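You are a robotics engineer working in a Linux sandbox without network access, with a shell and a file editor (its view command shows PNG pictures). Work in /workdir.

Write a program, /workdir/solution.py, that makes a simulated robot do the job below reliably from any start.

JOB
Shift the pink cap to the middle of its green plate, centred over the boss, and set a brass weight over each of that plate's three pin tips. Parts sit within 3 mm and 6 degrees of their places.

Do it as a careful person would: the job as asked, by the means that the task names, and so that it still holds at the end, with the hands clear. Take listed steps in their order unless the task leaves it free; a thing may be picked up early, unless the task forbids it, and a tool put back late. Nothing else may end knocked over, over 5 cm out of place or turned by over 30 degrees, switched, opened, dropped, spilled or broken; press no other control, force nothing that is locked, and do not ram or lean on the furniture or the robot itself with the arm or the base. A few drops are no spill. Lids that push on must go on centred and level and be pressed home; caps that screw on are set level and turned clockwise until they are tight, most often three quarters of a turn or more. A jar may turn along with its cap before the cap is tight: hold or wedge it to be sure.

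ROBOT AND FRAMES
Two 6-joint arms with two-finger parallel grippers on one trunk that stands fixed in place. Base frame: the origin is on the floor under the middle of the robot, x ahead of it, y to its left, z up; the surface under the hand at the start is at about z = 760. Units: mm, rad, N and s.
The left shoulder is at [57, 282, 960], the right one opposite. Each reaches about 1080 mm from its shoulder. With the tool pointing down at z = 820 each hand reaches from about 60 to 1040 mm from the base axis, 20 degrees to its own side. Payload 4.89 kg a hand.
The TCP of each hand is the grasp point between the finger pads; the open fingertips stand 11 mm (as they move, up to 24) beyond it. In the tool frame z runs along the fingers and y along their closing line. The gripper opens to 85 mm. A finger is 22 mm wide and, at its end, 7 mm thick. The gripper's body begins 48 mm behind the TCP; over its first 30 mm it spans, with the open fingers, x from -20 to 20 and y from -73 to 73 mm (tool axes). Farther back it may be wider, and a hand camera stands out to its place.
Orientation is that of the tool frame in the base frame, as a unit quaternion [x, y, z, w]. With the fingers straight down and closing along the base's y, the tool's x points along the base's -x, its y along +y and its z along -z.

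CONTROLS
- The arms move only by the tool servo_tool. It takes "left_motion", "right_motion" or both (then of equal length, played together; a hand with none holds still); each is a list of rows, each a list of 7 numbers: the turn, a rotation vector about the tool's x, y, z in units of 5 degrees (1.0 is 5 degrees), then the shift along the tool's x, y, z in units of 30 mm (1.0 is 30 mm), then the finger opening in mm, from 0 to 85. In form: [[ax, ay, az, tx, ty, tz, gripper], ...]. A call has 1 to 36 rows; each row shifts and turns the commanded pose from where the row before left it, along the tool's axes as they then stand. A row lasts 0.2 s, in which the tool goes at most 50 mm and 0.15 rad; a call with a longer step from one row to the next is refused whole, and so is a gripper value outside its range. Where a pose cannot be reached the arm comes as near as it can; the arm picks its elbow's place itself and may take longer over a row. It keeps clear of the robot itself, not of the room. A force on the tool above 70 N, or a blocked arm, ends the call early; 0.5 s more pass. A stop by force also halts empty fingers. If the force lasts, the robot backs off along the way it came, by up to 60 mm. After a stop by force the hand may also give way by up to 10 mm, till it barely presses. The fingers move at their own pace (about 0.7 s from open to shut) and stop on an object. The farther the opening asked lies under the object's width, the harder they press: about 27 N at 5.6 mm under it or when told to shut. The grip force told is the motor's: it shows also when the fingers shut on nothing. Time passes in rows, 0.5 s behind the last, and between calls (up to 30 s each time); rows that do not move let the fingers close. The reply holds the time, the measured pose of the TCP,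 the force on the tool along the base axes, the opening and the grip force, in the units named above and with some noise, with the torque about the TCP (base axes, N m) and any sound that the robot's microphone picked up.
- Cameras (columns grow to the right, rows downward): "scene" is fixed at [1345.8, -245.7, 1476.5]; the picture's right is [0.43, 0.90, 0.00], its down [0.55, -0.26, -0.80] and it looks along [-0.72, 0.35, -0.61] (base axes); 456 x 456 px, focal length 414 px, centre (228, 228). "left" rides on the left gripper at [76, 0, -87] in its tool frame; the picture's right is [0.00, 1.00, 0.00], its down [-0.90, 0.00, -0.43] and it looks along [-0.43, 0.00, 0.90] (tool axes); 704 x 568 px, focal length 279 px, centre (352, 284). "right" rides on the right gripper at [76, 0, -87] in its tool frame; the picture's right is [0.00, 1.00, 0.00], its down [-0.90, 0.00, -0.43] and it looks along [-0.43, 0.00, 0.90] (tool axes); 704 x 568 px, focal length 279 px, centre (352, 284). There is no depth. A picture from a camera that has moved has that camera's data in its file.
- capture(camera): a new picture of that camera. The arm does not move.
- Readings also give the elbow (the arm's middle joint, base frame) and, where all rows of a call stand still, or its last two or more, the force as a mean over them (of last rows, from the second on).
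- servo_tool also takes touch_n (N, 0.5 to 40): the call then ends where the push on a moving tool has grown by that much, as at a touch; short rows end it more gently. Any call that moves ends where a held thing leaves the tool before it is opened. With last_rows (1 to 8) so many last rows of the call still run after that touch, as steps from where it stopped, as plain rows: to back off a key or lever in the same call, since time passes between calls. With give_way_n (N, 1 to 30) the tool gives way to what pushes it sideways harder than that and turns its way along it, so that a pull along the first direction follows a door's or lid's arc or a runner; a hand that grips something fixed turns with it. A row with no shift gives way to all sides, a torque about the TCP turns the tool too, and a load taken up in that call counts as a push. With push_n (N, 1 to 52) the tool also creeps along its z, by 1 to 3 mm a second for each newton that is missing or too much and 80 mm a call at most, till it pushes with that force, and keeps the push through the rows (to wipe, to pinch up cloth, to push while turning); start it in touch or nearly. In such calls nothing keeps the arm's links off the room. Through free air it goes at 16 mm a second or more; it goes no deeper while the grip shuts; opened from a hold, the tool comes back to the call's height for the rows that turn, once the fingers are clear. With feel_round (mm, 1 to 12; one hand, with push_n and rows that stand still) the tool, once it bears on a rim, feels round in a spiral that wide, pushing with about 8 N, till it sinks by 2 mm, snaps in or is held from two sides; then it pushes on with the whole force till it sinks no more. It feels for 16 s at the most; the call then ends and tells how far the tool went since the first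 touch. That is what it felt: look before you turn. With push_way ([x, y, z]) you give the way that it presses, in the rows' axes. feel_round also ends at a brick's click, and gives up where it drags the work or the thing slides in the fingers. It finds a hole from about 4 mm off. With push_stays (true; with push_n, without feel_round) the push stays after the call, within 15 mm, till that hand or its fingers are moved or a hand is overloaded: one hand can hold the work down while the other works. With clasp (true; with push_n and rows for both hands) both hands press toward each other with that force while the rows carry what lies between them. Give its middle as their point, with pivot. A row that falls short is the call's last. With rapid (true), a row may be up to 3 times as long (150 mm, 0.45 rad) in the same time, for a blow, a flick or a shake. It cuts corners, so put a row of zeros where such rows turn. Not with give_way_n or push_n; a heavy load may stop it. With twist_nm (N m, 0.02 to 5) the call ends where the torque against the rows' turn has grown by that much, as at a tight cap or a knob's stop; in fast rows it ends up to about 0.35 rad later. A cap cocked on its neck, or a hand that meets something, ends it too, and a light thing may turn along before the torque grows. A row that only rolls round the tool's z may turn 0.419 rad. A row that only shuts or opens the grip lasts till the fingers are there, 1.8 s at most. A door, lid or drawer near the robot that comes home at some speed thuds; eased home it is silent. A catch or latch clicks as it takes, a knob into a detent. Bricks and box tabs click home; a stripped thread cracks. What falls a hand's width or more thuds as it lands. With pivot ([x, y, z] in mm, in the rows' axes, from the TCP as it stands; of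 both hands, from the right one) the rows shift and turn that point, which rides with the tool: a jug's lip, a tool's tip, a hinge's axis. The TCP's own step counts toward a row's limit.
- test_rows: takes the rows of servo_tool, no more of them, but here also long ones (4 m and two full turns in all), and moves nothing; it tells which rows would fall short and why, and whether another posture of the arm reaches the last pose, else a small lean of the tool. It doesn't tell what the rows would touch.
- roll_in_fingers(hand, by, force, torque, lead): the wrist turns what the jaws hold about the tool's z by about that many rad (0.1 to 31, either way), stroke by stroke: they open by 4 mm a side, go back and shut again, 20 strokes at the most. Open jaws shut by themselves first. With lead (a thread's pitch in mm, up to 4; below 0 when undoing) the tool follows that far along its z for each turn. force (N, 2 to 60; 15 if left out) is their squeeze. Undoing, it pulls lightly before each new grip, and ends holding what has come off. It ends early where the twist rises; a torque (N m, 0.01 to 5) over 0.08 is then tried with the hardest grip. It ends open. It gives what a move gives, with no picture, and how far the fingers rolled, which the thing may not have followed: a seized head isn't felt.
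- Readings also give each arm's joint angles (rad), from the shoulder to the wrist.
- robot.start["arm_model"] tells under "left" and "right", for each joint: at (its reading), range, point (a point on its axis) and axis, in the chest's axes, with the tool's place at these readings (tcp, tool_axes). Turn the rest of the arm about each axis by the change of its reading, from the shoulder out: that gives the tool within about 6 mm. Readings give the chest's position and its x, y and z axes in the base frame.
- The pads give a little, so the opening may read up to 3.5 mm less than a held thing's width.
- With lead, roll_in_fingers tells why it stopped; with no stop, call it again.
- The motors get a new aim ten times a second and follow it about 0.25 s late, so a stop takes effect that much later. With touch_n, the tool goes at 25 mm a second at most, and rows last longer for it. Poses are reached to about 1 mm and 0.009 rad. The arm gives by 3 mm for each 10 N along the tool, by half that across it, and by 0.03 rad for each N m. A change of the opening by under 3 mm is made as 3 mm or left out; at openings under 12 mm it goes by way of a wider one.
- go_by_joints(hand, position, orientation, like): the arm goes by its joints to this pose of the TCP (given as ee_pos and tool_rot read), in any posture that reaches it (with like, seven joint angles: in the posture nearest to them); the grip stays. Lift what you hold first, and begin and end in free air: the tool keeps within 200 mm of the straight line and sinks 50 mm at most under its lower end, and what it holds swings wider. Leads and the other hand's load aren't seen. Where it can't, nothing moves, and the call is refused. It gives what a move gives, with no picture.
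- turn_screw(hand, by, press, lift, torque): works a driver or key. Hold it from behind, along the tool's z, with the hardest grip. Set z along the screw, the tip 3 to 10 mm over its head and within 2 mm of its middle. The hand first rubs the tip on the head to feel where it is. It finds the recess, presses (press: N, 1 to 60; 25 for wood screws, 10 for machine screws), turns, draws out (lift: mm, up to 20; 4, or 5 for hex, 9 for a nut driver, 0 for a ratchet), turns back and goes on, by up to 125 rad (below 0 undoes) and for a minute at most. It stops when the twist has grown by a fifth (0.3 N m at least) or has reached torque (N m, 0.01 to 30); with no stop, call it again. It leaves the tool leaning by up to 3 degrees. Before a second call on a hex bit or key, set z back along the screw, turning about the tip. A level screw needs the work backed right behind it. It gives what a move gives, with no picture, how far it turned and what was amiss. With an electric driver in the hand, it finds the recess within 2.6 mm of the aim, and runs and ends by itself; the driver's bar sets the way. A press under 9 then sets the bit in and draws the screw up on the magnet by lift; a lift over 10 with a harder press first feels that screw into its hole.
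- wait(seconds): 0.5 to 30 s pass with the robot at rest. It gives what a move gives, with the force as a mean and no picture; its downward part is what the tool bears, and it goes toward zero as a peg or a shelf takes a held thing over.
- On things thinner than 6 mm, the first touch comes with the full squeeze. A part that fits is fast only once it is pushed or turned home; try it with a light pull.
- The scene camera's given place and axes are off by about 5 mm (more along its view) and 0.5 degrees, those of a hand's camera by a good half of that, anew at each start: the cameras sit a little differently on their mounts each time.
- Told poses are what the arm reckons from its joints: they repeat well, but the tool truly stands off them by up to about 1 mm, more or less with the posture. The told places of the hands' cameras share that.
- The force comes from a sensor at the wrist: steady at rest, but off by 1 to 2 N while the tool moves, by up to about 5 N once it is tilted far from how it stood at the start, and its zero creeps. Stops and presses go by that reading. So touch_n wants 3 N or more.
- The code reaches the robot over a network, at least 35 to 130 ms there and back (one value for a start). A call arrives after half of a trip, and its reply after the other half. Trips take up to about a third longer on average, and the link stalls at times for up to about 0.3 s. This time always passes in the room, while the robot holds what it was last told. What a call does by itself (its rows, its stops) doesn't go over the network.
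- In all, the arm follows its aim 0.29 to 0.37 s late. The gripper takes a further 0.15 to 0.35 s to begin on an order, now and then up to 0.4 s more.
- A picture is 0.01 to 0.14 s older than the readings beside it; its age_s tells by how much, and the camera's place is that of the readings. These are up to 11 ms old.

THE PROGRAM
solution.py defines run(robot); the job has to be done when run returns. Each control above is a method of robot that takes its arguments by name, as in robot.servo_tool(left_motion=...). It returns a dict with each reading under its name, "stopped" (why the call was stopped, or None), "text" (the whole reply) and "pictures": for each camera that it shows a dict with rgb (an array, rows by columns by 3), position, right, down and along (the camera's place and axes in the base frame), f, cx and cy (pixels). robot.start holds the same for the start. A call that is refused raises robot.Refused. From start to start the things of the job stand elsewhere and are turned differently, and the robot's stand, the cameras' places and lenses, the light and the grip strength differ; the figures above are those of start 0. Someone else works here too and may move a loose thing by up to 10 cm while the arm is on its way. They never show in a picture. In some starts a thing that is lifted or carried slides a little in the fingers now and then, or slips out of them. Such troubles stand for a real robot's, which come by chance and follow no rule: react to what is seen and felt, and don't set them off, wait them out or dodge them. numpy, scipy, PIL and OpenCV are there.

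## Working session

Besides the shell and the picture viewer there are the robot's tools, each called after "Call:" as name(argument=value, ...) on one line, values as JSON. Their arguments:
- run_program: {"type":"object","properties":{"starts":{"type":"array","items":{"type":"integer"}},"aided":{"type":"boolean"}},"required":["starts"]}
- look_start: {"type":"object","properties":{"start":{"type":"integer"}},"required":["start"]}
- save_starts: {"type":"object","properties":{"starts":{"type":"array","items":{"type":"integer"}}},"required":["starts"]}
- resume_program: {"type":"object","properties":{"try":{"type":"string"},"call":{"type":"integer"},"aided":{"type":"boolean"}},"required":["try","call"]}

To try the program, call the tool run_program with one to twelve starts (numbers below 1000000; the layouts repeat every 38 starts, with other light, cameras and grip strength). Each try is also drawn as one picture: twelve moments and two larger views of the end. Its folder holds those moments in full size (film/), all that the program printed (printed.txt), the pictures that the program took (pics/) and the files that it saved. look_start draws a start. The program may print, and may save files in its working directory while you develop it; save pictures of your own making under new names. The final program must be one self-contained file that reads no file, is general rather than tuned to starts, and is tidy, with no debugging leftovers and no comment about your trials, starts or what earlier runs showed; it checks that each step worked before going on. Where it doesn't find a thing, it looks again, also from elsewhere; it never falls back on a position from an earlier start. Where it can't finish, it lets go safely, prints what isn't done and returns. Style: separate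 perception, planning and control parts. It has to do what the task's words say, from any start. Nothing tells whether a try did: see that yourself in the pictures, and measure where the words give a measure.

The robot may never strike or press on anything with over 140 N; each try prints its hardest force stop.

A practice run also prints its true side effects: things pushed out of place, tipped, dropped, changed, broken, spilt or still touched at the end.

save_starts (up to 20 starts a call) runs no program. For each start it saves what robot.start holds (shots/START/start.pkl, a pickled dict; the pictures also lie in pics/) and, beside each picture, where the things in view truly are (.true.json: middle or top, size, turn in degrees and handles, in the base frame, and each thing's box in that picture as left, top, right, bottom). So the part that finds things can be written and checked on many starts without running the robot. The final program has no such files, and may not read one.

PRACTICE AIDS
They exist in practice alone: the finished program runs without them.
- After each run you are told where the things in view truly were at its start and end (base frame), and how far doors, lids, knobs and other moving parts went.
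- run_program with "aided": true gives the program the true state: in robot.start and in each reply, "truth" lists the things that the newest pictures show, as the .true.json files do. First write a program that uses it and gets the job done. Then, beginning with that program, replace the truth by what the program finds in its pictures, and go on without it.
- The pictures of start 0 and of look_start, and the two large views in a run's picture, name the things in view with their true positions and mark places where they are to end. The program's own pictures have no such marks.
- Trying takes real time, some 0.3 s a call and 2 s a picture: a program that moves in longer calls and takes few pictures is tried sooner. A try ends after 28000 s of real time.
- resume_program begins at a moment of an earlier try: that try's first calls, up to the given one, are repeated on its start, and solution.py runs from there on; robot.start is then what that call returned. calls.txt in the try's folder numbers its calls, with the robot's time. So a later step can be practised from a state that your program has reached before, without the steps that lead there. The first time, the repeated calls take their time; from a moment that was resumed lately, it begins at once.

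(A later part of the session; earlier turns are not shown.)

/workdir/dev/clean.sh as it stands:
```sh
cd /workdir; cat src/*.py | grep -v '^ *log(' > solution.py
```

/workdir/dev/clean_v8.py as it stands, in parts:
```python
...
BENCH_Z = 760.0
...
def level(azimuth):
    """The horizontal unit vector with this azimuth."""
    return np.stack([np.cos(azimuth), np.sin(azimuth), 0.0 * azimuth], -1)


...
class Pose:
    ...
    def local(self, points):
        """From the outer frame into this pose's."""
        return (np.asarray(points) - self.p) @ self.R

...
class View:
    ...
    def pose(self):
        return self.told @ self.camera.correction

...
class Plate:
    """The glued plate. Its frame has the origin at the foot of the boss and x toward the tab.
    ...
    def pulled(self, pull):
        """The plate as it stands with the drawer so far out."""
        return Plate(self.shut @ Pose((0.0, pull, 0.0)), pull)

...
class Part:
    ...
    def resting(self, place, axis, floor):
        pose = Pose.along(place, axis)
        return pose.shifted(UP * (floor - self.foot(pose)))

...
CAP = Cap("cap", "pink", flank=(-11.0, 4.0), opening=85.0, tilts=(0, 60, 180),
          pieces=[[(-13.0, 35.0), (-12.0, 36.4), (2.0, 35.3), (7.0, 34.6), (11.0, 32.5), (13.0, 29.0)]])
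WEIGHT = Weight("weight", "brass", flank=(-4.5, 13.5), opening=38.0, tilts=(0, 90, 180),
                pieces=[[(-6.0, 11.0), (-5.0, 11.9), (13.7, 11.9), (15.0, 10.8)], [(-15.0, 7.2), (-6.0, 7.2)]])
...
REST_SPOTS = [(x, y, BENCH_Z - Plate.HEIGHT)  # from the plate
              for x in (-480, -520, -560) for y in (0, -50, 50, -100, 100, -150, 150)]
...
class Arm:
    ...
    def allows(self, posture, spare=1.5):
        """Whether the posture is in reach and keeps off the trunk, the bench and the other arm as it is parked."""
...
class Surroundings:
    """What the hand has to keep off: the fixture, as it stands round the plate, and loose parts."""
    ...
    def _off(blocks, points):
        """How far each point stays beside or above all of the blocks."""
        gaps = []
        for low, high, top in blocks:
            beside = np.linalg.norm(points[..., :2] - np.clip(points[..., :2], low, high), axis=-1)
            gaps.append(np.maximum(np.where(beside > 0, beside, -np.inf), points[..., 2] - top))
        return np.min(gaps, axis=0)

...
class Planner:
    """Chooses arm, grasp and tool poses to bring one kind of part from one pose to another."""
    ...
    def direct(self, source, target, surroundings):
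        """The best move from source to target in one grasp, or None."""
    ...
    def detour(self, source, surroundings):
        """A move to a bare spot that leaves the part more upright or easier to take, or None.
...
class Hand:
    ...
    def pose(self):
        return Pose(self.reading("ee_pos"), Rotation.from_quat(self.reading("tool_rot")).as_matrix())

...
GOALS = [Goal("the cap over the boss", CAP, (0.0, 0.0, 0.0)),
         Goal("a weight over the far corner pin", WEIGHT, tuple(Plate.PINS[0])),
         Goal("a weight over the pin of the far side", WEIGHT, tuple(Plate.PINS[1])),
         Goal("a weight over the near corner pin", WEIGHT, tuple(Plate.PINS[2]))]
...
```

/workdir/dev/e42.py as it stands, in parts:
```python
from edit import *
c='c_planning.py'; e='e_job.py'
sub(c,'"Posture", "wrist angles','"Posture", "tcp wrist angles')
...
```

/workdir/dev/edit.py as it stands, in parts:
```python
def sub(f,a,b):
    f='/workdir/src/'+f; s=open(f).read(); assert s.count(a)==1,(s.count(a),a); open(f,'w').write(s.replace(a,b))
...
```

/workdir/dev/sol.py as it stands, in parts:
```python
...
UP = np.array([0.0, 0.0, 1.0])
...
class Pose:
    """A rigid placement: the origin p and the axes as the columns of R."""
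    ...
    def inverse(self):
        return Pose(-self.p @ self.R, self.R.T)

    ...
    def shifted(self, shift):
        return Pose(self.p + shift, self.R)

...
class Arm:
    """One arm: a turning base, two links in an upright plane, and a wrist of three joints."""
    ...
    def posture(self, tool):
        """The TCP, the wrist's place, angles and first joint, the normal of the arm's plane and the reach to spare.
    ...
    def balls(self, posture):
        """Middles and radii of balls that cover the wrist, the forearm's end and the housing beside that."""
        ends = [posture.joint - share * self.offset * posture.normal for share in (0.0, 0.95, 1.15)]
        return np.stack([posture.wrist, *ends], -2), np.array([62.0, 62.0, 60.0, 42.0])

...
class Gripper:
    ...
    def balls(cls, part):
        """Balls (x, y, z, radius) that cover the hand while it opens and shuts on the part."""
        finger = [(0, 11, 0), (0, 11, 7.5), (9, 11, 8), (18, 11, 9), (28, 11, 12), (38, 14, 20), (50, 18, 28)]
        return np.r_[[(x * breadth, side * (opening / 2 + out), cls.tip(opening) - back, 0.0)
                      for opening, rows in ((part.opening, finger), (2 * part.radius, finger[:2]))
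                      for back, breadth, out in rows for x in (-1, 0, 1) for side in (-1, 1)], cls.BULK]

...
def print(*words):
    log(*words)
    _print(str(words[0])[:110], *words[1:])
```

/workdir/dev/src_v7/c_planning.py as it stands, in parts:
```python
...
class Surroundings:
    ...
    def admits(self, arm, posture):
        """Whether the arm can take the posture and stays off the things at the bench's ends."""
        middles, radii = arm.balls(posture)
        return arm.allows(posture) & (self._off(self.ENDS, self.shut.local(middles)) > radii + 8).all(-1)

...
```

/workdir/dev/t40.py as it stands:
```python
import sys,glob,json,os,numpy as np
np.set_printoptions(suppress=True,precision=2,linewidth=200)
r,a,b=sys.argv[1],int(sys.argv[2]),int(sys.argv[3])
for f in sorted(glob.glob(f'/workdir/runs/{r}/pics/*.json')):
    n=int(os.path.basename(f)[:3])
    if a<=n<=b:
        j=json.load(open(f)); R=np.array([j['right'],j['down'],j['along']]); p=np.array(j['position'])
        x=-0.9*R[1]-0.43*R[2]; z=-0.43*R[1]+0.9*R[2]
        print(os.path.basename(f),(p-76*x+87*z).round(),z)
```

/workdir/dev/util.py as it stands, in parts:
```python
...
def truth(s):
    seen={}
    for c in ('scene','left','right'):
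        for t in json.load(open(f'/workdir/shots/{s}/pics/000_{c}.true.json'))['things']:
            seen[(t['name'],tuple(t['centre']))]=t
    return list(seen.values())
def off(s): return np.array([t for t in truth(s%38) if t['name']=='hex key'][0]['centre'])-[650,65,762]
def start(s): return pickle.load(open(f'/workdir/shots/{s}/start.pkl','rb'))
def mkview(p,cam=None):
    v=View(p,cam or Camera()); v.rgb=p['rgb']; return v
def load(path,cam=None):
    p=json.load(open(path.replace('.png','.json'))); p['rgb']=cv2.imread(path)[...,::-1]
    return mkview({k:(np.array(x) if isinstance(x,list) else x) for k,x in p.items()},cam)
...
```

Call:
run_program(starts=[404,405,406,407,408,409,410,411,412,413,414,415])

```text
start 404: the program ran to its end; ended at 336 s after 134 calls; force stops 0; side effects: none; picture: runs/039_start404/film.png
truly, at the start (base frame, mm): pink cap middle [910.0, 254.0, 816.0], turned 123.0 degrees; brass weight middle [675.0, -45.0, 775.0], turned 155.0 degrees; brass weight middle [614.0, -154.0, 775.0], turned 55.0 degrees; brass weight middle [602.0, -21.0, 775.0], turned -87.0 degrees; sponge middle [710.0, -320.0, 776.0]; hex key middle [700.0, 65.0, 762.0], turned -65.0 degrees; batch card middle [715.0, 235.0, 760.0], its own corners [[658.0, 165.0, 760.0], [762.0, 157.0, 760.0], [773.0, 305.0, 760.0], [668.0, 312.0, 760.0]], 100% lying open; ink pad middle [715.0, 395.0, 768.0], turned -90.0 degrees
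truly, at the end (base frame, mm): pink cap middle [1031.0, 225.0, 815.0], turned 134.0 degrees; brass weight middle [1128.0, 248.0, 817.0], turned 89.0 degrees; brass weight middle [918.0, 131.0, 817.0], turned 80.0 degrees; brass weight middle [1128.0, 131.0, 817.0], turned -42.0 degrees
truly, parts that move: short fixture drawer slides from 0 (shut) to 420 (open) mm: 0 at the start, 0 to 159 on the way, 0 at the end
Done: the cap and the three weights are in place.

start 405: the program ran to its end; ended at 323 s after 128 calls; force stops 0; side effects: none; picture: runs/039_start405/film.png
truly, at the start (base frame, mm): pink cap middle [758.0, 213.0, 816.0], turned -37.0 degrees; brass weight middle [482.0, -155.0, 775.0], turned 33.0 degrees; brass weight middle [430.0, -81.0, 775.0], turned 111.0 degrees; brass weight middle [553.0, -87.0, 775.0], turned -165.0 degrees; batch card middle [565.0, 235.0, 760.0], its own corners [[507.0, 165.0, 760.0], [612.0, 158.0, 760.0], [623.0, 305.0, 760.0], [518.0, 312.0, 760.0]], 100% lying open; ink pad middle [565.0, 395.0, 768.0], turned -90.0 degrees; sponge middle [560.0, -320.0, 776.0]; rubber stamp middle [585.0, 510.0, 799.0], turned -85.0 degrees; hex key middle [550.0, 65.0, 762.0], turned -65.0 degrees; blank left-hand green plate middle [773.0, -111.0, 767.0], turned -88.0 degrees; glued left-hand green plate middle [916.0, 227.0, 805.0], turned -90.0 degrees; bench scale tare button middle [701.0, -446.0, 779.0], slid to -0.0 (shut 0.0, open 2.0)
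truly, at the end (base frame, mm): pink cap middle [881.0, 224.0, 815.0], turned -37.0 degrees; brass weight middle [767.0, 131.0, 817.0], turned -134.0 degrees; brass weight middle [979.0, 248.0, 817.0], turned 147.0 degrees; brass weight middle [978.0, 131.0, 817.0], turned -140.0 degrees; scrap tin middle [535.0, -685.0, 785.0], turned -90.0 degrees; mixing stick middle [633.0, -700.0, 831.0], turned -90.0 degrees; rubber stamp middle [583.0, 520.0, 799.0], turned -84.0 degrees; sample cup middle [610.0, -510.0, 793.0], turned -90.0 degrees; sample cup middle [650.0, -595.0, 793.0], turned -90.0 degrees; stick pot middle [650.0, -700.0, 797.0], turned -90.0 degrees; ink pad middle [565.0, 395.0, 768.0], turned -90.0 degrees
truly, parts that move: bench scale tare button slides from 0 (shut) to 2 (open) mm: -0 at the start, -0 to -0 on the way, -0 at the end; short fixture drawer slides from 0 (shut) to 420 (open) mm: 0 at the start, 0 to 0.2 on the way, 0 at the end
Trouble: stopped in row 24 (left hand): the held thing left the tool.
Done: the cap and the three weights are in place.

start 406: the program ran to its end; ended at 432 s after 173 calls; force stops 0; side effects: none; picture: runs/039_start406/film.png
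truly, at the start (base frame, mm): pink cap middle [679.0, 56.0, 773.0], turned -117.0 degrees; brass weight middle [465.0, -155.0, 775.0], turned 4.0 degrees; brass weight middle [552.0, -187.0, 775.0], turned -67.0 degrees; brass weight middle [554.0, -338.0, 775.0], turned 33.0 degrees; sponge middle [560.0, -470.0, 776.0]; blank left-hand green plate middle [773.0, -261.0, 767.0], turned -88.0 degrees; batch card middle [565.0, 85.0, 760.0], its own corners [[507.0, 15.0, 760.0], [612.0, 7.0, 760.0], [623.0, 155.0, 760.0], [518.0, 162.0, 760.0]], 100% lying open; ink pad middle [565.0, 245.0, 768.0], turned -90.0 degrees; hex key middle [550.0, -85.0, 762.0], turned -65.0 degrees; bench scale tare button middle [701.0, -596.0, 779.0], slid to -0.0 (shut 0.0, open 2.0); rubber stamp middle [585.0, 360.0, 799.0], turned -85.0 degrees; bench scale middle [800.0, -525.0, 769.0], turned -90.0 degrees; sample cup middle [610.0, -660.0, 793.0], turned -90.0 degrees; glued left-hand green plate middle [917.0, 76.0, 805.0], turned -90.0 degrees
truly, at the end (base frame, mm): pink cap middle [881.0, 74.0, 815.0], turned 63.0 degrees; brass weight middle [979.0, 98.0, 817.0], turned 37.0 degrees; brass weight middle [978.0, -19.0, 817.0], turned 14.0 degrees; brass weight middle [767.0, -20.0, 817.0], turned 61.0 degrees; sample cup middle [610.0, -660.0, 793.0], turned -90.0 degrees; sponge middle [560.0, -470.0, 776.0]; scrap tin middle [535.0, -835.0, 785.0], turned -90.0 degrees; sample cup middle [650.0, -745.0, 793.0], turned -90.0 degrees
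truly, parts that move: bench scale tare button slides from 0 (shut) to 2 (open) mm: -0 at the start, -0 to -0 on the way, -0 at the end; short fixture drawer slides from 0 (shut) to 420 (open) mm: 0 at the start, 0 to 0 on the way, 0 at the end
Trouble: stopped in row 16 (left hand): the held thing left the tool.
Trouble: the weight is no longer where it was seen.
Done: the cap and the three weights are in place.

start 407: the program ran to its end; ended at 287 s after 123 calls; force stops 0; side effects: none; picture: runs/039_start407/film.png
truly, at the start (base frame, mm): pink cap middle [779.0, 44.0, 817.0], turned 87.0 degrees; brass weight middle [564.0, -310.0, 775.0], turned -35.0 degrees; brass weight middle [552.0, -233.0, 775.0], turned -8.0 degrees; brass weight middle [413.0, -120.0, 775.0], turned 67.0 degrees; sponge middle [560.0, -470.0, 776.0]; bench scale tare button middle [701.0, -596.0, 779.0], slid to -0.0 (shut 0.0, open 2.0); sample cup middle [610.0, -660.0, 793.0], turned -90.0 degrees; batch card middle [565.0, 85.0, 760.0], its own corners [[507.0, 15.0, 760.0], [612.0, 7.0, 760.0], [623.0, 155.0, 760.0], [518.0, 162.0, 760.0]], 100% lying open; bench scale middle [800.0, -525.0, 769.0], turned -90.0 degrees; ink pad middle [565.0, 245.0, 768.0], turned -90.0 degrees; blank left-hand green plate middle [773.0, -261.0, 767.0], turned -88.0 degrees; glue pump middle [867.0, -715.0, 934.0], slid to -0.0 (shut 0.0, open 13.0); sample cup middle [650.0, -745.0, 793.0], turned -90.0 degrees; hex key middle [550.0, -85.0, 762.0], turned -65.0 degrees; rubber stamp middle [585.0, 360.0, 799.0], turned -85.0 degrees
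truly, at the end (base frame, mm): pink cap middle [881.0, 74.0, 815.0], turned 89.0 degrees; brass weight middle [979.0, -19.0, 817.0], turned -6.0 degrees; brass weight middle [978.0, 98.0, 817.0], turned 26.0 degrees; brass weight middle [766.0, -19.0, 817.0], turned 87.0 degrees; sample cup middle [610.0, -660.0, 793.0], turned -90.0 degrees; sponge middle [560.0, -470.0, 776.0]; scrap tin middle [535.0, -835.0, 785.0], turned -90.0 degrees; sample cup middle [650.0, -745.0, 793.0], turned -90.0 degrees
truly, parts that move: bench scale tare button slides from 0 (shut) to 2 (open) mm: -0 at the start, -0 to -0 on the way, -0 at the end; glue pump slides from 0 (shut) to 13 (open) mm: -0 at the start, -0 to -0 on the way, -0 at the end; short fixture drawer slides from 0 (shut) to 420 (open) mm: 0 at the start, 0 to 0.1 on the way, 0 at the end
Trouble: the weight is no longer where it was seen.
Done: the cap and the three weights are in place.

start 408: the program ran to its end; ended at 317 s after 138 calls; force stops 0; side effects: none; picture: runs/039_start408/film.png
truly, at the start (base frame, mm): pink cap middle [880.0, 186.0, 817.0], turned -13.0 degrees; brass weight middle [571.0, 27.0, 775.0], turned 94.0 degrees; brass weight middle [499.0, -90.0, 775.0], turned 4.0 degrees; brass weight middle [519.0, 29.0, 775.0], turned 113.0 degrees; sponge middle [560.0, -270.0, 776.0]; ink pad middle [565.0, 445.0, 768.0], turned -90.0 degrees; batch card middle [565.0, 285.0, 760.0], its own corners [[507.0, 215.0, 760.0], [612.0, 208.0, 760.0], [623.0, 355.0, 760.0], [518.0, 362.0, 760.0]], 100% lying open; rubber stamp middle [585.0, 560.0, 799.0], turned -85.0 degrees; blank left-hand green plate middle [773.0, -61.0, 767.0], turned -88.0 degrees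; hex key middle [550.0, 115.0, 762.0], turned -65.0 degrees
truly, at the end (base frame, mm): pink cap middle [881.0, 272.0, 815.0], turned -7.0 degrees; brass weight middle [978.0, 298.0, 817.0], turned 115.0 degrees; brass weight middle [766.0, 181.0, 817.0], turned 31.0 degrees; brass weight middle [979.0, 181.0, 817.0], turned 135.0 degrees; scrap tin middle [535.0, -635.0, 785.0], turned -90.0 degrees; mixing stick middle [633.0, -650.0, 831.0], turned -90.0 degrees; rubber stamp middle [585.0, 560.0, 799.0], turned -85.0 degrees; ink pad middle [565.0, 445.0, 768.0], turned -90.0 degrees; stick pot middle [650.0, -650.0, 797.0], turned -90.0 degrees; sample cup middle [610.0, -460.0, 793.0], turned -90.0 degrees; sample cup middle [650.0, -545.0, 793.0], turned -90.0 degrees
truly, parts that move: short fixture drawer slides from 0 (shut) to 420 (open) mm: 0 at the start, 0 to 0 on the way, 0 at the end; bench scale tare button slides from 0 (shut) to 2 (open) mm: -0 at the start, -0 to -0 on the way, -0 at the end
Trouble: stopped in row 10 (left hand): the held thing left the tool.
Trouble: stopped in row 18 (left hand): the held thing left the tool.
Done: the cap and the three weights are in place.

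start 409: the program ran to its end; ended at 278 s after 130 calls; force stops 0; side effects: none; picture: runs/039_start409/film.png
truly, at the start (base frame, mm): pink cap middle [841.0, 260.0, 816.0], turned -60.0 degrees; brass weight middle [483.0, -87.0, 775.0], turned 119.0 degrees; brass weight middle [524.0, 23.0, 775.0], turned 49.0 degrees; brass weight middle [698.0, 87.0, 775.0], turned -34.0 degrees; batch card middle [615.0, 285.0, 760.0], its own corners [[557.0, 215.0, 760.0], [662.0, 208.0, 760.0], [673.0, 355.0, 760.0], [568.0, 362.0, 760.0]], 100% lying open; ink pad middle [615.0, 445.0, 768.0], turned -90.0 degrees; rubber stamp middle [635.0, 560.0, 799.0], turned -85.0 degrees; hex key middle [600.0, 115.0, 762.0], turned -65.0 degrees; sponge middle [610.0, -270.0, 776.0]; glued left-hand green plate middle [966.0, 277.0, 805.0], turned -90.0 degrees; blank left-hand green plate middle [823.0, -61.0, 767.0], turned -88.0 degrees
truly, at the end (base frame, mm): pink cap middle [932.0, 274.0, 815.0], turned -57.0 degrees; brass weight middle [816.0, 181.0, 817.0], turned 149.0 degrees; brass weight middle [1028.0, 298.0, 817.0], turned 79.0 degrees; brass weight middle [1028.0, 181.0, 817.0], turned -43.0 degrees; scrap tin middle [585.0, -635.0, 785.0], turned -90.0 degrees; mixing stick middle [683.0, -650.0, 831.0], turned -90.0 degrees; ink pad middle [615.0, 445.0, 768.0], turned -90.0 degrees
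truly, parts that move: short fixture drawer slides from 0 (shut) to 420 (open) mm: 0 at the start, 0 to 0.3 on the way, 0.2 at the end; bench scale tare button slides from 0 (shut) to 2 (open) mm: -0 at the start, -0 to -0 on the way, -0 at the end
Trouble: the weight is no longer where it was seen.
Done: the cap and the three weights are in place.

start 410: the program ran to its end; ended at 282 s after 127 calls; force stops 0; side effects: none; picture: runs/039_start410/film.png
truly, at the start (base frame, mm): pink cap middle [786.0, -9.0, 817.0], turned -70.0 degrees; brass weight middle [424.0, -151.0, 775.0], turned 47.0 degrees; brass weight middle [572.0, -259.0, 775.0], turned -71.0 degrees; brass weight middle [725.0, -114.0, 775.0], turned -173.0 degrees; sponge middle [560.0, -470.0, 776.0]; hex key middle [550.0, -85.0, 762.0], turned -65.0 degrees; blank left-hand green plate middle [773.0, -261.0, 767.0], turned -88.0 degrees; rubber stamp middle [585.0, 360.0, 799.0], turned -85.0 degrees; ink pad middle [565.0, 245.0, 768.0], turned -90.0 degrees; batch card middle [565.0, 85.0, 760.0], its own corners [[507.0, 15.0, 760.0], [612.0, 8.0, 760.0], [623.0, 155.0, 760.0], [518.0, 162.0, 760.0]], 100% lying open; bench scale tare button middle [701.0, -596.0, 779.0], slid to -0.0 (shut 0.0, open 2.0); bench scale middle [800.0, -525.0, 769.0], turned -90.0 degrees; sample cup middle [610.0, -660.0, 793.0], turned -90.0 degrees
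truly, at the end (base frame, mm): pink cap middle [882.0, 74.0, 815.0], turned -61.0 degrees; brass weight middle [978.0, -20.0, 817.0], turned 74.0 degrees; brass weight middle [978.0, 98.0, 817.0], turned -31.0 degrees; brass weight middle [767.0, -19.0, 817.0], turned -143.0 degrees; sample cup middle [610.0, -660.0, 793.0], turned -90.0 degrees; sponge middle [560.0, -470.0, 776.0]; scrap tin middle [535.0, -835.0, 785.0], turned -90.0 degrees; sample cup middle [650.0, -745.0, 793.0], turned -90.0 degrees
truly, parts that move: bench scale tare button slides from 0 (shut) to 2 (open) mm: -0 at the start, -0 to -0 on the way, -0 at the end; short fixture drawer slides from 0 (shut) to 420 (open) mm: 0 at the start, 0 to 0 on the way, 0 at the end
Trouble: the fingers did not shut on the weight.
Done: the cap and the three weights are in place.

start 411: the program ran to its end; ended at 235 s after 107 calls; force stops 0; side effects: none; picture: runs/039_start411/film.png
truly, at the start (base frame, mm): pink cap middle [817.0, 195.0, 817.0], turned -5.0 degrees; brass weight middle [560.0, -103.0, 775.0], turned -45.0 degrees; brass weight middle [489.0, -95.0, 775.0], turned 3.0 degrees; brass weight middle [482.0, -10.0, 775.0], turned 35.0 degrees; batch card middle [565.0, 285.0, 760.0], its own corners [[508.0, 215.0, 760.0], [612.0, 207.0, 760.0], [623.0, 355.0, 760.0], [518.0, 362.0, 760.0]], 100% lying open; sponge middle [560.0, -270.0, 776.0]; ink pad middle [565.0, 445.0, 768.0], turned -90.0 degrees; bench scale tare button middle [701.0, -396.0, 779.0], slid to -0.0 (shut 0.0, open 2.0); bench scale middle [800.0, -325.0, 769.0], turned -90.0 degrees; sample cup middle [610.0, -460.0, 793.0], turned -90.0 degrees; glue pump middle [867.0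, -515.0, 934.0], slid to -0.0 (shut 0.0, open 13.0); rubber stamp middle [585.0, 560.0, 799.0], turned -85.0 degrees; blank left-hand green plate middle [773.0, -61.0, 767.0], turned -88.0 degrees; glued left-hand green plate middle [917.0, 276.0, 805.0], turned -90.0 degrees; hex key middle [550.0, 115.0, 762.0], turned -65.0 degrees; sample cup middle [650.0, -545.0, 793.0], turned -90.0 degrees
truly, at the end (base frame, mm): pink cap middle [882.0, 274.0, 815.0], turned 2.0 degrees; brass weight middle [767.0, 180.0, 817.0], turned -18.0 degrees; brass weight middle [979.0, 298.0, 817.0], turned 45.0 degrees; brass weight middle [978.0, 181.0, 817.0], turned 63.0 degrees; scrap tin middle [535.0, -635.0, 785.0], turned -90.0 degrees; mixing stick middle [633.0, -650.0, 831.0], turned -90.0 degrees; ink pad middle [565.0, 445.0, 768.0], turned -90.0 degrees; stick pot middle [650.0, -650.0, 797.0], turned -90.0 degrees; sample cup middle [610.0, -460.0, 793.0], turned -90.0 degrees; sample cup middle [650.0, -545.0, 793.0], turned -90.0 degrees
truly, parts that move: bench scale tare button slides from 0 (shut) to 2 (open) mm: -0 at the start, -0 to -0 on the way, -0 at the end; glue pump slides from 0 (shut) to 13 (open) mm: -0 at the start, -0 to -0 on the way, -0 at the end; short fixture drawer slides from 0 (shut) to 420 (open) mm: 0 at the start, 0 to 0 on the way, 0 at the end
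Done: the cap and the three weights are in place.

start 412: the program ran to its end; ended at 264 s after 124 calls; force stops 0; side effects: none; picture: runs/039_start412/film.png
truly, at the start (base frame, mm): pink cap middle [822.0, 174.0, 816.0], turned -107.0 degrees; brass weight middle [420.0, 86.0, 775.0], turned -87.0 degrees; brass weight middle [490.0, -34.0, 775.0], turned 37.0 degrees; brass weight middle [534.0, -121.0, 775.0], turned -1.0 degrees; ink pad middle [565.0, 445.0, 768.0], turned -90.0 degrees; batch card middle [565.0, 285.0, 760.0], its own corners [[508.0, 215.0, 760.0], [612.0, 207.0, 760.0], [623.0, 355.0, 760.0], [518.0, 362.0, 760.0]], 100% lying open; rubber stamp middle [585.0, 560.0, 799.0], turned -85.0 degrees; sponge middle [560.0, -270.0, 776.0]; glued left-hand green plate middle [917.0, 276.0, 805.0], turned -90.0 degrees; sample cup middle [610.0, -460.0, 793.0], turned -90.0 degrees; bench scale tare button middle [701.0, -396.0, 779.0], slid to -0.0 (shut 0.0, open 2.0); short fixture drawer middle [891.0, 405.0, 750.0], slid to -0.0 (shut 0.0, open 420.0); hex key middle [550.0, 115.0, 762.0], turned -65.0 degrees; blank left-hand green plate middle [773.0, -61.0, 767.0], turned -88.0 degrees
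truly, at the end (base frame, mm): pink cap middle [881.0, 275.0, 815.0], turned -105.0 degrees; brass weight middle [978.0, 181.0, 817.0], turned -53.0 degrees; brass weight middle [979.0, 298.0, 817.0], turned 66.0 degrees; brass weight middle [767.0, 181.0, 817.0], turned 29.0 degrees; scrap tin middle [535.0, -635.0, 785.0], turned -90.0 degrees; mixing stick middle [633.0, -650.0, 831.0], turned -90.0 degrees; rubber stamp middle [585.0, 560.0, 799.0], turned -85.0 degrees; ink pad middle [565.0, 445.0, 768.0], turned -90.0 degrees; stick pot middle [650.0, -650.0, 797.0], turned -90.0 degrees; sample cup middle [610.0, -460.0, 793.0], turned -90.0 degrees; sample cup middle [650.0, -545.0, 793.0], turned -90.0 degrees
truly, parts that move: bench scale tare button slides from 0 (shut) to 2 (open) mm: -0 at the start, -0 to -0 on the way, -0 at the end; short fixture drawer slides from 0 (shut) to 420 (open) mm: -0 at the start, -0 to -0 on the way, 0 at the end
Trouble: stopped in row 8 (left hand): the held thing left the tool.
Done: the cap and the three weights are in place.

start 413: the program ran to its end; ended at 305 s after 128 calls; force stops 0; side effects: none; picture: runs/039_start413/film.png
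truly, at the start (base frame, mm): pink cap middle [656.0, 149.0, 772.0], turned 133.0 degrees; brass weight middle [555.0, -198.0, 775.0], turned -12.0 degrees; brass weight middle [399.0, -123.0, 775.0], turned 100.0 degrees; brass weight middle [453.0, -33.0, 775.0], turned -72.0 degrees; sponge middle [560.0, -370.0, 776.0]; hex key middle [550.0, 15.0, 762.0], turned -65.0 degrees; blank left-hand green plate middle [773.0, -161.0, 767.0], turned -88.0 degrees; batch card middle [565.0, 185.0, 760.0], its own corners [[507.0, 115.0, 760.0], [612.0, 108.0, 760.0], [623.0, 255.0, 760.0], [518.0, 262.0, 760.0]], 100% lying open; ink pad middle [565.0, 345.0, 768.0], turned -90.0 degrees; rubber stamp middle [585.0, 460.0, 799.0], turned -85.0 degrees
truly, at the end (base frame, mm): pink cap middle [881.0, 173.0, 815.0], turned -14.0 degrees; brass weight middle [978.0, 81.0, 817.0], turned 24.0 degrees; brass weight middle [767.0, 81.0, 817.0], turned 132.0 degrees; brass weight middle [979.0, 198.0, 817.0], turned -45.0 degrees; scrap tin middle [535.0, -735.0, 785.0], turned -90.0 degrees; sample cup middle [610.0, -560.0, 793.0], turned -90.0 degrees; mixing stick middle [633.0, -750.0, 831.0], turned -90.0 degrees; rubber stamp middle [585.0, 460.0, 799.0], turned -85.0 degrees; sample cup middle [650.0, -645.0, 793.0], turned -90.0 degrees; stick pot middle [650.0, -750.0, 797.0], turned -90.0 degrees
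truly, parts that move: short fixture drawer slides from 0 (shut) to 420 (open) mm: 0 at the start, 0 to 0 on the way, 0 at the end; bench scale tare button slides from 0 (shut) to 2 (open) mm: -0 at the start, -0 to -0 on the way, -0 at the end
Done: the cap and the three weights are in place.

start 414: the program ran to its end; ended at 582 s after 249 calls; force stops 0; side effects: none; picture: runs/039_start414/film.png
truly, at the start (base frame, mm): pink cap middle [757.0, 238.0, 772.0], turned 59.0 degrees; brass weight middle [555.0, 48.0, 775.0], turned -31.0 degrees; brass weight middle [671.0, -152.0, 775.0], turned -60.0 degrees; brass weight middle [614.0, -116.0, 775.0], turned 125.0 degrees; ink pad middle [665.0, 445.0, 768.0], turned -90.0 degrees; sponge middle [660.0, -270.0, 776.0]; batch card middle [665.0, 285.0, 760.0], its own corners [[607.0, 215.0, 760.0], [712.0, 208.0, 760.0], [723.0, 355.0, 760.0], [618.0, 362.0, 760.0]], 100% lying open; rubber stamp middle [685.0, 560.0, 799.0], turned -85.0 degrees; hex key middle [650.0, 115.0, 762.0], turned -65.0 degrees
truly, at the end (base frame, mm): pink cap middle [982.0, 273.0, 815.0], turned 40.0 degrees; brass weight middle [866.0, 181.0, 817.0], turned -16.0 degrees; brass weight middle [1078.0, 298.0, 817.0], turned 147.0 degrees; brass weight middle [1078.0, 181.0, 817.0], turned 158.0 degrees; scrap tin middle [635.0, -635.0, 785.0], turned -90.0 degrees
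truly, parts that move: short fixture drawer slides from 0 (shut) to 420 (open) mm: 0 at the start, 0 to 0 on the way, 0 at the end; bench scale tare button slides from 0 (shut) to 2 (open) mm: -0 at the start, -0 to -0 on the way, -0 at the end
Trouble: stopped in row 1 (left hand): the held thing left the tool.
Trouble: the weight is no longer where it was seen.
Trouble: stopped in row 31 (right hand): the held thing left the tool.
Done: the cap and the three weights are in place.

start 415: the program ran to its end; ended at 245 s after 109 calls; force stops 0; side effects: none; picture: runs/039_start415/film.png
truly, at the start (base frame, mm): pink cap middle [929.0, 160.0, 815.0], turned -164.0 degrees; brass weight middle [602.0, -150.0, 775.0], turned 86.0 degrees; brass weight middle [541.0, -99.0, 775.0], turned -23.0 degrees; brass weight middle [461.0, -153.0, 775.0], turned -177.0 degrees; sponge middle [610.0, -370.0, 776.0]; ink pad middle [615.0, 345.0, 768.0], turned -90.0 degrees; batch card middle [615.0, 185.0, 760.0], its own corners [[558.0, 115.0, 760.0], [662.0, 107.0, 760.0], [673.0, 255.0, 760.0], [568.0, 262.0, 760.0]], 100% lying open; rubber stamp middle [635.0, 460.0, 799.0], turned -85.0 degrees; blank left-hand green plate middle [823.0, -161.0, 767.0], turned -88.0 degrees; bench scale tare button middle [751.0, -496.0, 779.0], slid to -0.0 (shut 0.0, open 2.0); sample cup middle [660.0, -560.0, 793.0], turned -90.0 degrees; bench scale middle [850.0, -425.0, 769.0], turned -90.0 degrees; hex key middle [600.0, 15.0, 762.0], turned -65.0 degrees
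truly, at the end (base frame, mm): pink cap middle [932.0, 174.0, 815.0], turned -164.0 degrees; brass weight middle [1028.0, 81.0, 817.0], turned 116.0 degrees; brass weight middle [816.0, 81.0, 817.0], turned -7.0 degrees; brass weight middle [1029.0, 198.0, 817.0], turned -133.0 degrees; scrap tin middle [585.0, -735.0, 785.0], turned -90.0 degrees; sample cup middle [660.0, -560.0, 793.0], turned -90.0 degrees; mixing stick middle [683.0, -750.0, 831.0], turned -90.0 degrees; rubber stamp middle [635.0, 460.0, 799.0], turned -85.0 degrees
truly, parts that move: bench scale tare button slides from 0 (shut) to 2 (open) mm: -0 at the start, -0 to -0 on the way, -0 at the end; short fixture drawer slides from 0 (shut) to 420 (open) mm: 0 at the start, 0 to 0.1 on the way, 0.1 at the end
Done: the cap and the three weights are in place.
```

```bash
cd /workdir && python dev/t40.py 039_start405 0 400 | sed 's/_left.json//; s/  */ /g' | paste - - | cut -c1-110
```

```text
000 [ 575. 275. 1079.] [ 0. 0. -1.]	000_right.json [ 526. -192. 1102.] [-0. 0. -1.]
000_scene.json [1149. 26. 1443.] [-0.94 0.08 -0.33]	004 [ 622. 307. 1001.] [ 0.41 -0.29 -0.86]
006 [745. 315. 893.] [ 0.63 -0.43 -0.64]	009 [819. 265. 893.] [ 0.22 -0.14 -0.96]
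011 [894. 286. 893.] [-0.04 -0.16 -0.98]	014 [906. 230. 893.] [ 0.25 0.05 -0.96]
017 [746. 366. 893.] [ 0.41 -0.29 -0.86]	019 [605. 171. 893.] [ 0.4 -0.29 -0.86]
022 [755. 210. 873.] [ 0.06 0.02 -1. ]	026 [757. 211. 827.] [ 0.06 0.02 -1. ]
034 [882. 221. 849.] [ 0.01 -0. -1. ]	042 [855. 374. 911.] [ 0.41 -0.28 -0.87]
044 [732. 192. 911.] [ 0.41 -0.28 -0.87]	047 [617. 62. 894.] [ 0.21 -0.45 -0.86]
049 [400. -41. 894.] [ 0.22 -0.45 -0.87]	052 [551. -85. 841.] [ 0.15 -0.31 -0.94]
056 [551. -85. 796.] [ 0.15 -0.31 -0.94]	065 [975. 130. 858.] [ 0.27 -0.21 -0.94]
073 [912. 327. 911.] [ 0.4 -0.3 -0.86]	075 [780. 151. 911.] [ 0.4 -0.3 -0.87]
077 [510. 62. 893.] [ 0.17 -0.47 -0.87]	080 [328. -57. 893.] [ 0.16 -0.47 -0.87]
082 [429. -78. 842.] [ 0.09 -0.24 -0.96]	086 [428. -79. 797.] [ 0.09 -0.23 -0.96]
094 [976. 247. 860.] [ 0.21 -0.14 -0.97]	101 [902. 385. 911.] [ 0.42 -0.27 -0.86]
104 [781. 201. 910.] [ 0.42 -0.27 -0.86]	106 [564. -6. 891.] [ 0.15 -0.47 -0.87]
108 [335. -79. 891.] [ 0.15 -0.47 -0.87]	111 [ 481. -156. 837.] [ 0.01 -0. -1. ]
114 [ 481. -155. 791.] [-0. -0. -1.]	121 [615. 332. 894.] [ 0.37 -0.33 -0.86]
123 [484. 128. 893.] [ 0.19 -0.17 -0.96]	126 [583. 209. 838.] [ 0.18 -0.38 -0.9 ]
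129 [583. 207. 793.] [ 0.18 -0.38 -0.9 ]	136 [761. 149. 851.] [ 0.19 -0.88 -0.42]
143 [762. 150. 849.] [ 0.19 -0.88 -0.42]	152 [809. 328. 911.] [ 0.4 -0.3 -0.86]
154 [673. 155. 911.] [ 0.39 -0.31 -0.86]	
```

View /workdir/runs/039_start405/film.png

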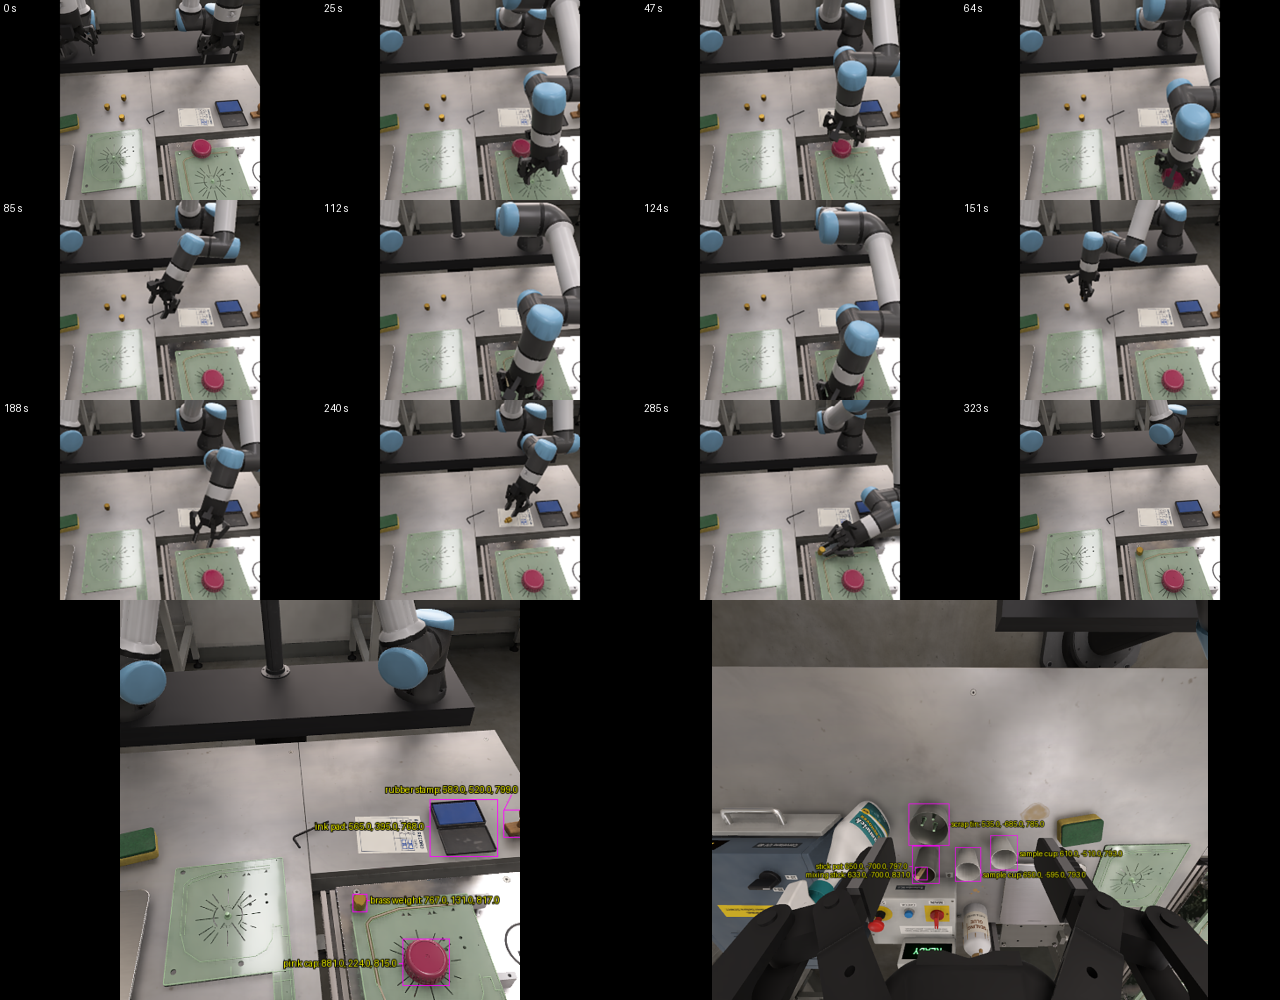

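```bash
cd /workdir/dev && cat > t45.py <<'EOF'
from util import *
s=start(405%38); arm=Arm(s,'left')
print([ (t['centre'],t['size']) for t in truth(405%38) if 'stamp' in t['name']], arm.hand, arm.link, arm.offset, arm.base)
mount=Pose(s['left_ee_pos'],Rotation.from_quat(s['left_tool_rot']).as_matrix()).inverse()@mkview(s['pictures']['left']).told
for n,dz in ((129,0),(136,0),(136,-20)):
    tool=(load(f'/workdir/runs/039_start405/pics/{n}_left.png').told@mount.inverse()).shifted(UP*dz)
    P=arm.posture(tool); m,r=arm.balls(P); print(n,tool.p,P.angles,'\n',m.round(),r)
EOF
python t45.py; cd ..; awk '$1>=96 && $1<=124 {printf "%s:%s:%s  ", $1,$2,substr($4,1,3)}' runs/039_start405/calls.txt; cat > solution.py <<'EOF'
def run(robot):
    print(robot.start.get("left_ee_pos"), robot.start.get("left_joint angles"), robot.start.get("left_elbow"))
    out = robot.capture(camera="scene")
    print([t["centre"] for t in out.get("truth", []) if "stamp" in str(t)])
EOF
```

```text
[] 242.0374999999999 99.92562034020577 -134.00497740768543 [ 60.1 420.2 960. ]
129 [583.02 207.54 792.02] [0.18 1.97 1.13] 
 [[ 540.  300. 1011.]
 [ 441.  297.  993.]
 [ 438.  424.  993.]
 [ 437.  451.  993.]] [62. 62. 60. 42.]
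136 [761.65 148.04 851.4 ] [ 0.19  2.7  -1.78] 
 [[716. 363. 954.]
 [619. 351. 935.]
 [604. 477. 935.]
 [601. 504. 935.]] [62. 62. 60. 42.]
136 [761.65 148.04 831.4 ] [ 0.19  2.7  -1.78] 
 [[716. 363. 934.]
 [619. 351. 915.]
 [604. 477. 915.]
 [601. 504. 915.]] [62. 62. 60. 42.]
96:221.5:ser  97:221.6:cap  98:224.8:ser  99:225.0:cap  100:240.3:ser  101:240.5:cap  102:243.3:ser  103:245.5:ser  104:245.7:cap  105:248.2:ser  106:256.1:ser  107:257.5:ser  108:260.0:ser  109:261.6:ser  110:261.8:cap  111:263.3:ser  112:267.9:ser  113:285.2:ser  114:286.5:ser  115:289.1:ser  116:289.2:cap  117:290.7:ser  118:294.7:ser  119:301.6:ser  120:303.1:ser  121:305.0:ser  122:307.5:ser  123:311.1:ser  124:311.2:cap  
```

Call:
resume_program(try="039_start405", call=105, aided=true)

```text
start 405: the program ran to its end; ended at 248 s after 1 calls; force stops 0; side effects: hold weight is still touched; picture: runs/040_start405/film.png
truly, at the start (base frame, mm): pink cap middle [758.0, 213.0, 816.0], turned -37.0 degrees; brass weight middle [482.0, -155.0, 775.0], turned 33.0 degrees; brass weight middle [430.0, -81.0, 775.0], turned 111.0 degrees; brass weight middle [553.0, -87.0, 775.0], turned -165.0 degrees; batch card middle [565.0, 235.0, 760.0], its own corners [[507.0, 165.0, 760.0], [612.0, 158.0, 760.0], [623.0, 305.0, 760.0], [518.0, 312.0, 760.0]], 100% lying open; ink pad middle [565.0, 395.0, 768.0], turned -90.0 degrees; sponge middle [560.0, -320.0, 776.0]; rubber stamp middle [585.0, 510.0, 799.0], turned -85.0 degrees; hex key middle [550.0, 65.0, 762.0], turned -65.0 degrees; blank left-hand green plate middle [773.0, -111.0, 767.0], turned -88.0 degrees; glued left-hand green plate middle [916.0, 227.0, 805.0], turned -90.0 degrees; bench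 scale tare button middle [701.0, -446.0, 779.0], slid to -0.0 (shut 0.0, open 2.0)
truly, at the end (base frame, mm): pink cap middle [881.0, 224.0, 815.0], turned -37.0 degrees; brass weight middle [589.0, 196.0, 802.0], turned 25.0 degrees; brass weight middle [979.0, 248.0, 817.0], turned 147.0 degrees; brass weight middle [978.0, 131.0, 817.0], turned -140.0 degrees; batch card middle [564.0, 234.0, 760.0], its own corners [[506.0, 164.0, 760.0], [611.0, 156.0, 760.0], [623.0, 303.0, 760.0], [518.0, 311.0, 760.0]], 100% lying open; hex key middle [550.0, 65.0, 762.0], turned -65.0 degrees; ink pad middle [565.0, 395.0, 768.0], turned -90.0 degrees; rubber stamp middle [585.0, 510.0, 799.0], turned -85.0 degrees; glued left-hand green plate middle [917.0, 227.0, 805.0], turned -90.0 degrees; short fixture drawer middle [891.0, 355.0, 750.0], slid to 0.0 (shut 0.0, open 420.0); blank left-hand green plate middle [773.0, -111.0, 767.0], turned -88.0 degrees; scrap tin middle [535.0, -685.0, 785.0], turned -90.0 degrees; mixing stick middle [633.0, -700.0, 831.0], turned -90.0 degrees; sample cup middle [610.0, -510.0, 793.0], turned -90.0 degrees; sample cup middle [650.0, -595.0, 793.0], turned -90.0 degrees; stick pot middle [650.0, -700.0, 797.0], turned -90.0 degrees
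truly, parts that move: bench scale tare button slides from 0 (shut) to 2 (open) mm: -0 at the start, -0 to -0 on the way, -0 at the end; short fixture drawer slides from 0 (shut) to 420 (open) mm: 0 at the start, 0 to 0 on the way, 0 at the end
[583.2, 207.7, 822.8] [-0.03, 0.394, 0.0, 2.168, 2.744, 1.173, -1.131] [224.1, 417.8, 1352.2]
[[585.0, 510.0, 799.0]]
```

Call:
resume_program(try="039_start405", call=112, aided=true)

```text
start 405: the program ran to its end; ended at 264 s after 1 calls; force stops 0; side effects: none; picture: runs/041_start405/film.png
truly, at the start (base frame, mm): pink cap middle [758.0, 213.0, 816.0], turned -37.0 degrees; brass weight middle [482.0, -155.0, 775.0], turned 33.0 degrees; brass weight middle [430.0, -81.0, 775.0], turned 111.0 degrees; brass weight middle [553.0, -87.0, 775.0], turned -165.0 degrees; batch card middle [565.0, 235.0, 760.0], its own corners [[507.0, 165.0, 760.0], [612.0, 158.0, 760.0], [623.0, 305.0, 760.0], [518.0, 312.0, 760.0]], 100% lying open; ink pad middle [565.0, 395.0, 768.0], turned -90.0 degrees; sponge middle [560.0, -320.0, 776.0]; rubber stamp middle [585.0, 510.0, 799.0], turned -85.0 degrees; hex key middle [550.0, 65.0, 762.0], turned -65.0 degrees; blank left-hand green plate middle [773.0, -111.0, 767.0], turned -88.0 degrees; glued left-hand green plate middle [916.0, 227.0, 805.0], turned -90.0 degrees; bench scale tare button middle [701.0, -446.0, 779.0], slid to -0.0 (shut 0.0, open 2.0)
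truly, at the end (base frame, mm): pink cap middle [881.0, 224.0, 815.0], turned -37.0 degrees; brass weight middle [604.0, 194.0, 772.0], turned 36.0 degrees; brass weight middle [978.0, 131.0, 817.0], turned -140.0 degrees; batch card middle [565.0, 233.0, 760.0], its own corners [[506.0, 164.0, 760.0], [611.0, 155.0, 760.0], [623.0, 303.0, 760.0], [518.0, 311.0, 760.0]], 100% lying open; hex key middle [550.0, 65.0, 762.0], turned -65.0 degrees; glued left-hand green plate middle [917.0, 227.0, 805.0], turned -90.0 degrees; ink pad middle [565.0, 395.0, 768.0], turned -90.0 degrees; blank left-hand green plate middle [773.0, -111.0, 767.0], turned -88.0 degrees; short fixture drawer middle [891.0, 355.0, 750.0], slid to 0.0 (shut 0.0, open 420.0); scrap tin middle [535.0, -685.0, 785.0], turned -90.0 degrees; rubber stamp middle [585.0, 510.0, 799.0], turned -85.0 degrees; mixing stick middle [633.0, -700.0, 831.0], turned -90.0 degrees; sample cup middle [610.0, -510.0, 793.0], turned -90.0 degrees; sample cup middle [650.0, -595.0, 793.0], turned -90.0 degrees; stick pot middle [650.0, -700.0, 797.0], turned -90.0 degrees
truly, parts that move: bench scale tare button slides from 0 (shut) to 2 (open) mm: -0 at the start, -0 to -0 on the way, -0 at the end; short fixture drawer slides from 0 (shut) to 420 (open) mm: 0 at the start, 0 to 0 on the way, 0 at the end
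[648.5, 149.1, 864.0] [0.054, 0.459, 0.0, 1.93, 2.615, 1.124, -0.761] [248.0, 403.1, 1341.1]
[[585.0, 510.0, 799.0]]
```

```bash
cd /workdir && cp dev/clean_v8.py solution.py && cd dev && cat > t46.py <<'EOF'
from util import *
import sys
rng=np.random.default_rng(int(sys.argv[1]))
def admits(margin):
    def f(self,arm,posture):
        m,r=arm.balls(posture); return arm.allows(posture)&(self._off(self.ENDS,self.shut.local(m))>r+margin).all(-1)
    return f
t0=time.time(); res=Counter()
while time.time()-t0<480:
    s=int(rng.integers(38)); st=start(s); arms=[Arm(st,'left'),Arm(st,'right')]
    plate=Plate(Pose(np.r_[(off(s)+[982,224,0])[:2],Plate.HEIGHT]))
    part=WEIGHT if rng.random()<0.8 else CAP
    goal=GOALS[0] if part is CAP else GOALS[int(rng.choice([1,2,3,3]))]
    if plate.pose.p[0]>1000 and goal in GOALS[1:3]: plate=plate.pulled(160.0)
    place=plate.shut.place((rng.uniform(-560,-260),rng.uniform(-480,230),0))
    axis=[UP,-UP,level(rng.uniform(0,6.3)),level(rng.uniform(0,6.3))][int(rng.integers(4 if part is WEIGHT else 2))]
    src=part.resting(place,axis,BENCH_Z); tg=lambda g:plate.pose@Pose(g.place+UP*g.part.half_height)
    settled=[(g.part,tg(g)) for g in GOALS[:GOALS.index(goal)]]
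    out=[]
    for margin in (8,30):
        Surroundings.admits=admits(margin); pl=Planner(part,arms)
        m=pl.direct(src,tg(goal),Surroundings(plate,settled))
        if m: out.append('direct')
        else:
            bare=[np.r_[src.p[:2],BENCH_Z]]+list(plate.shut.place(REST_SPOTS))[:4]
            out.append('detour' if pl.detour(src,Surroundings(plate,settled,(),bare)) else 'none')
    res[(part.name,*out)]+=1
    if out[1]=='none': print(s,part.name,plate.shut.local(src.p).round(),axis,out,flush=True)
print(res)
EOF
(python t46.py 1 > /tmp/o1.txt 2>&1 &); python t46.py 2 > /tmp/o2.txt 2>&1; sleep 25; cat /tmp/o1.txt /tmp/o2.txt | cut -c1-400
```

```text
Counter({('weight', 'direct', 'direct'): 28, ('weight', 'detour', 'detour'): 19, ('cap', 'detour', 'detour'): 7, ('cap', 'direct', 'direct'): 4})
Counter({('weight', 'direct', 'direct'): 39, ('weight', 'detour', 'detour'): 15, ('cap', 'direct', 'direct'): 13, ('cap', 'detour', 'detour'): 8})
```

```bash
cd /workdir/dev && python - <<'EOF'
from edit import sub
sub('c_planning.py','> radii + 8).all(-1)','> radii + 30).all(-1)')
EOF
cd .. && sh dev/build.sh && sh dev/clean.sh && diff dev/clean_v8.py solution.py; awk 'length>120' solution.py; cp solution.py dev/clean_v9.py
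```

```text
824c824
<         return arm.allows(posture) & (self._off(self.ENDS, self.shut.local(middles)) > radii + 8).all(-1)
---
>         return arm.allows(posture) & (self._off(self.ENDS, self.shut.local(middles)) > radii + 30).all(-1)
```

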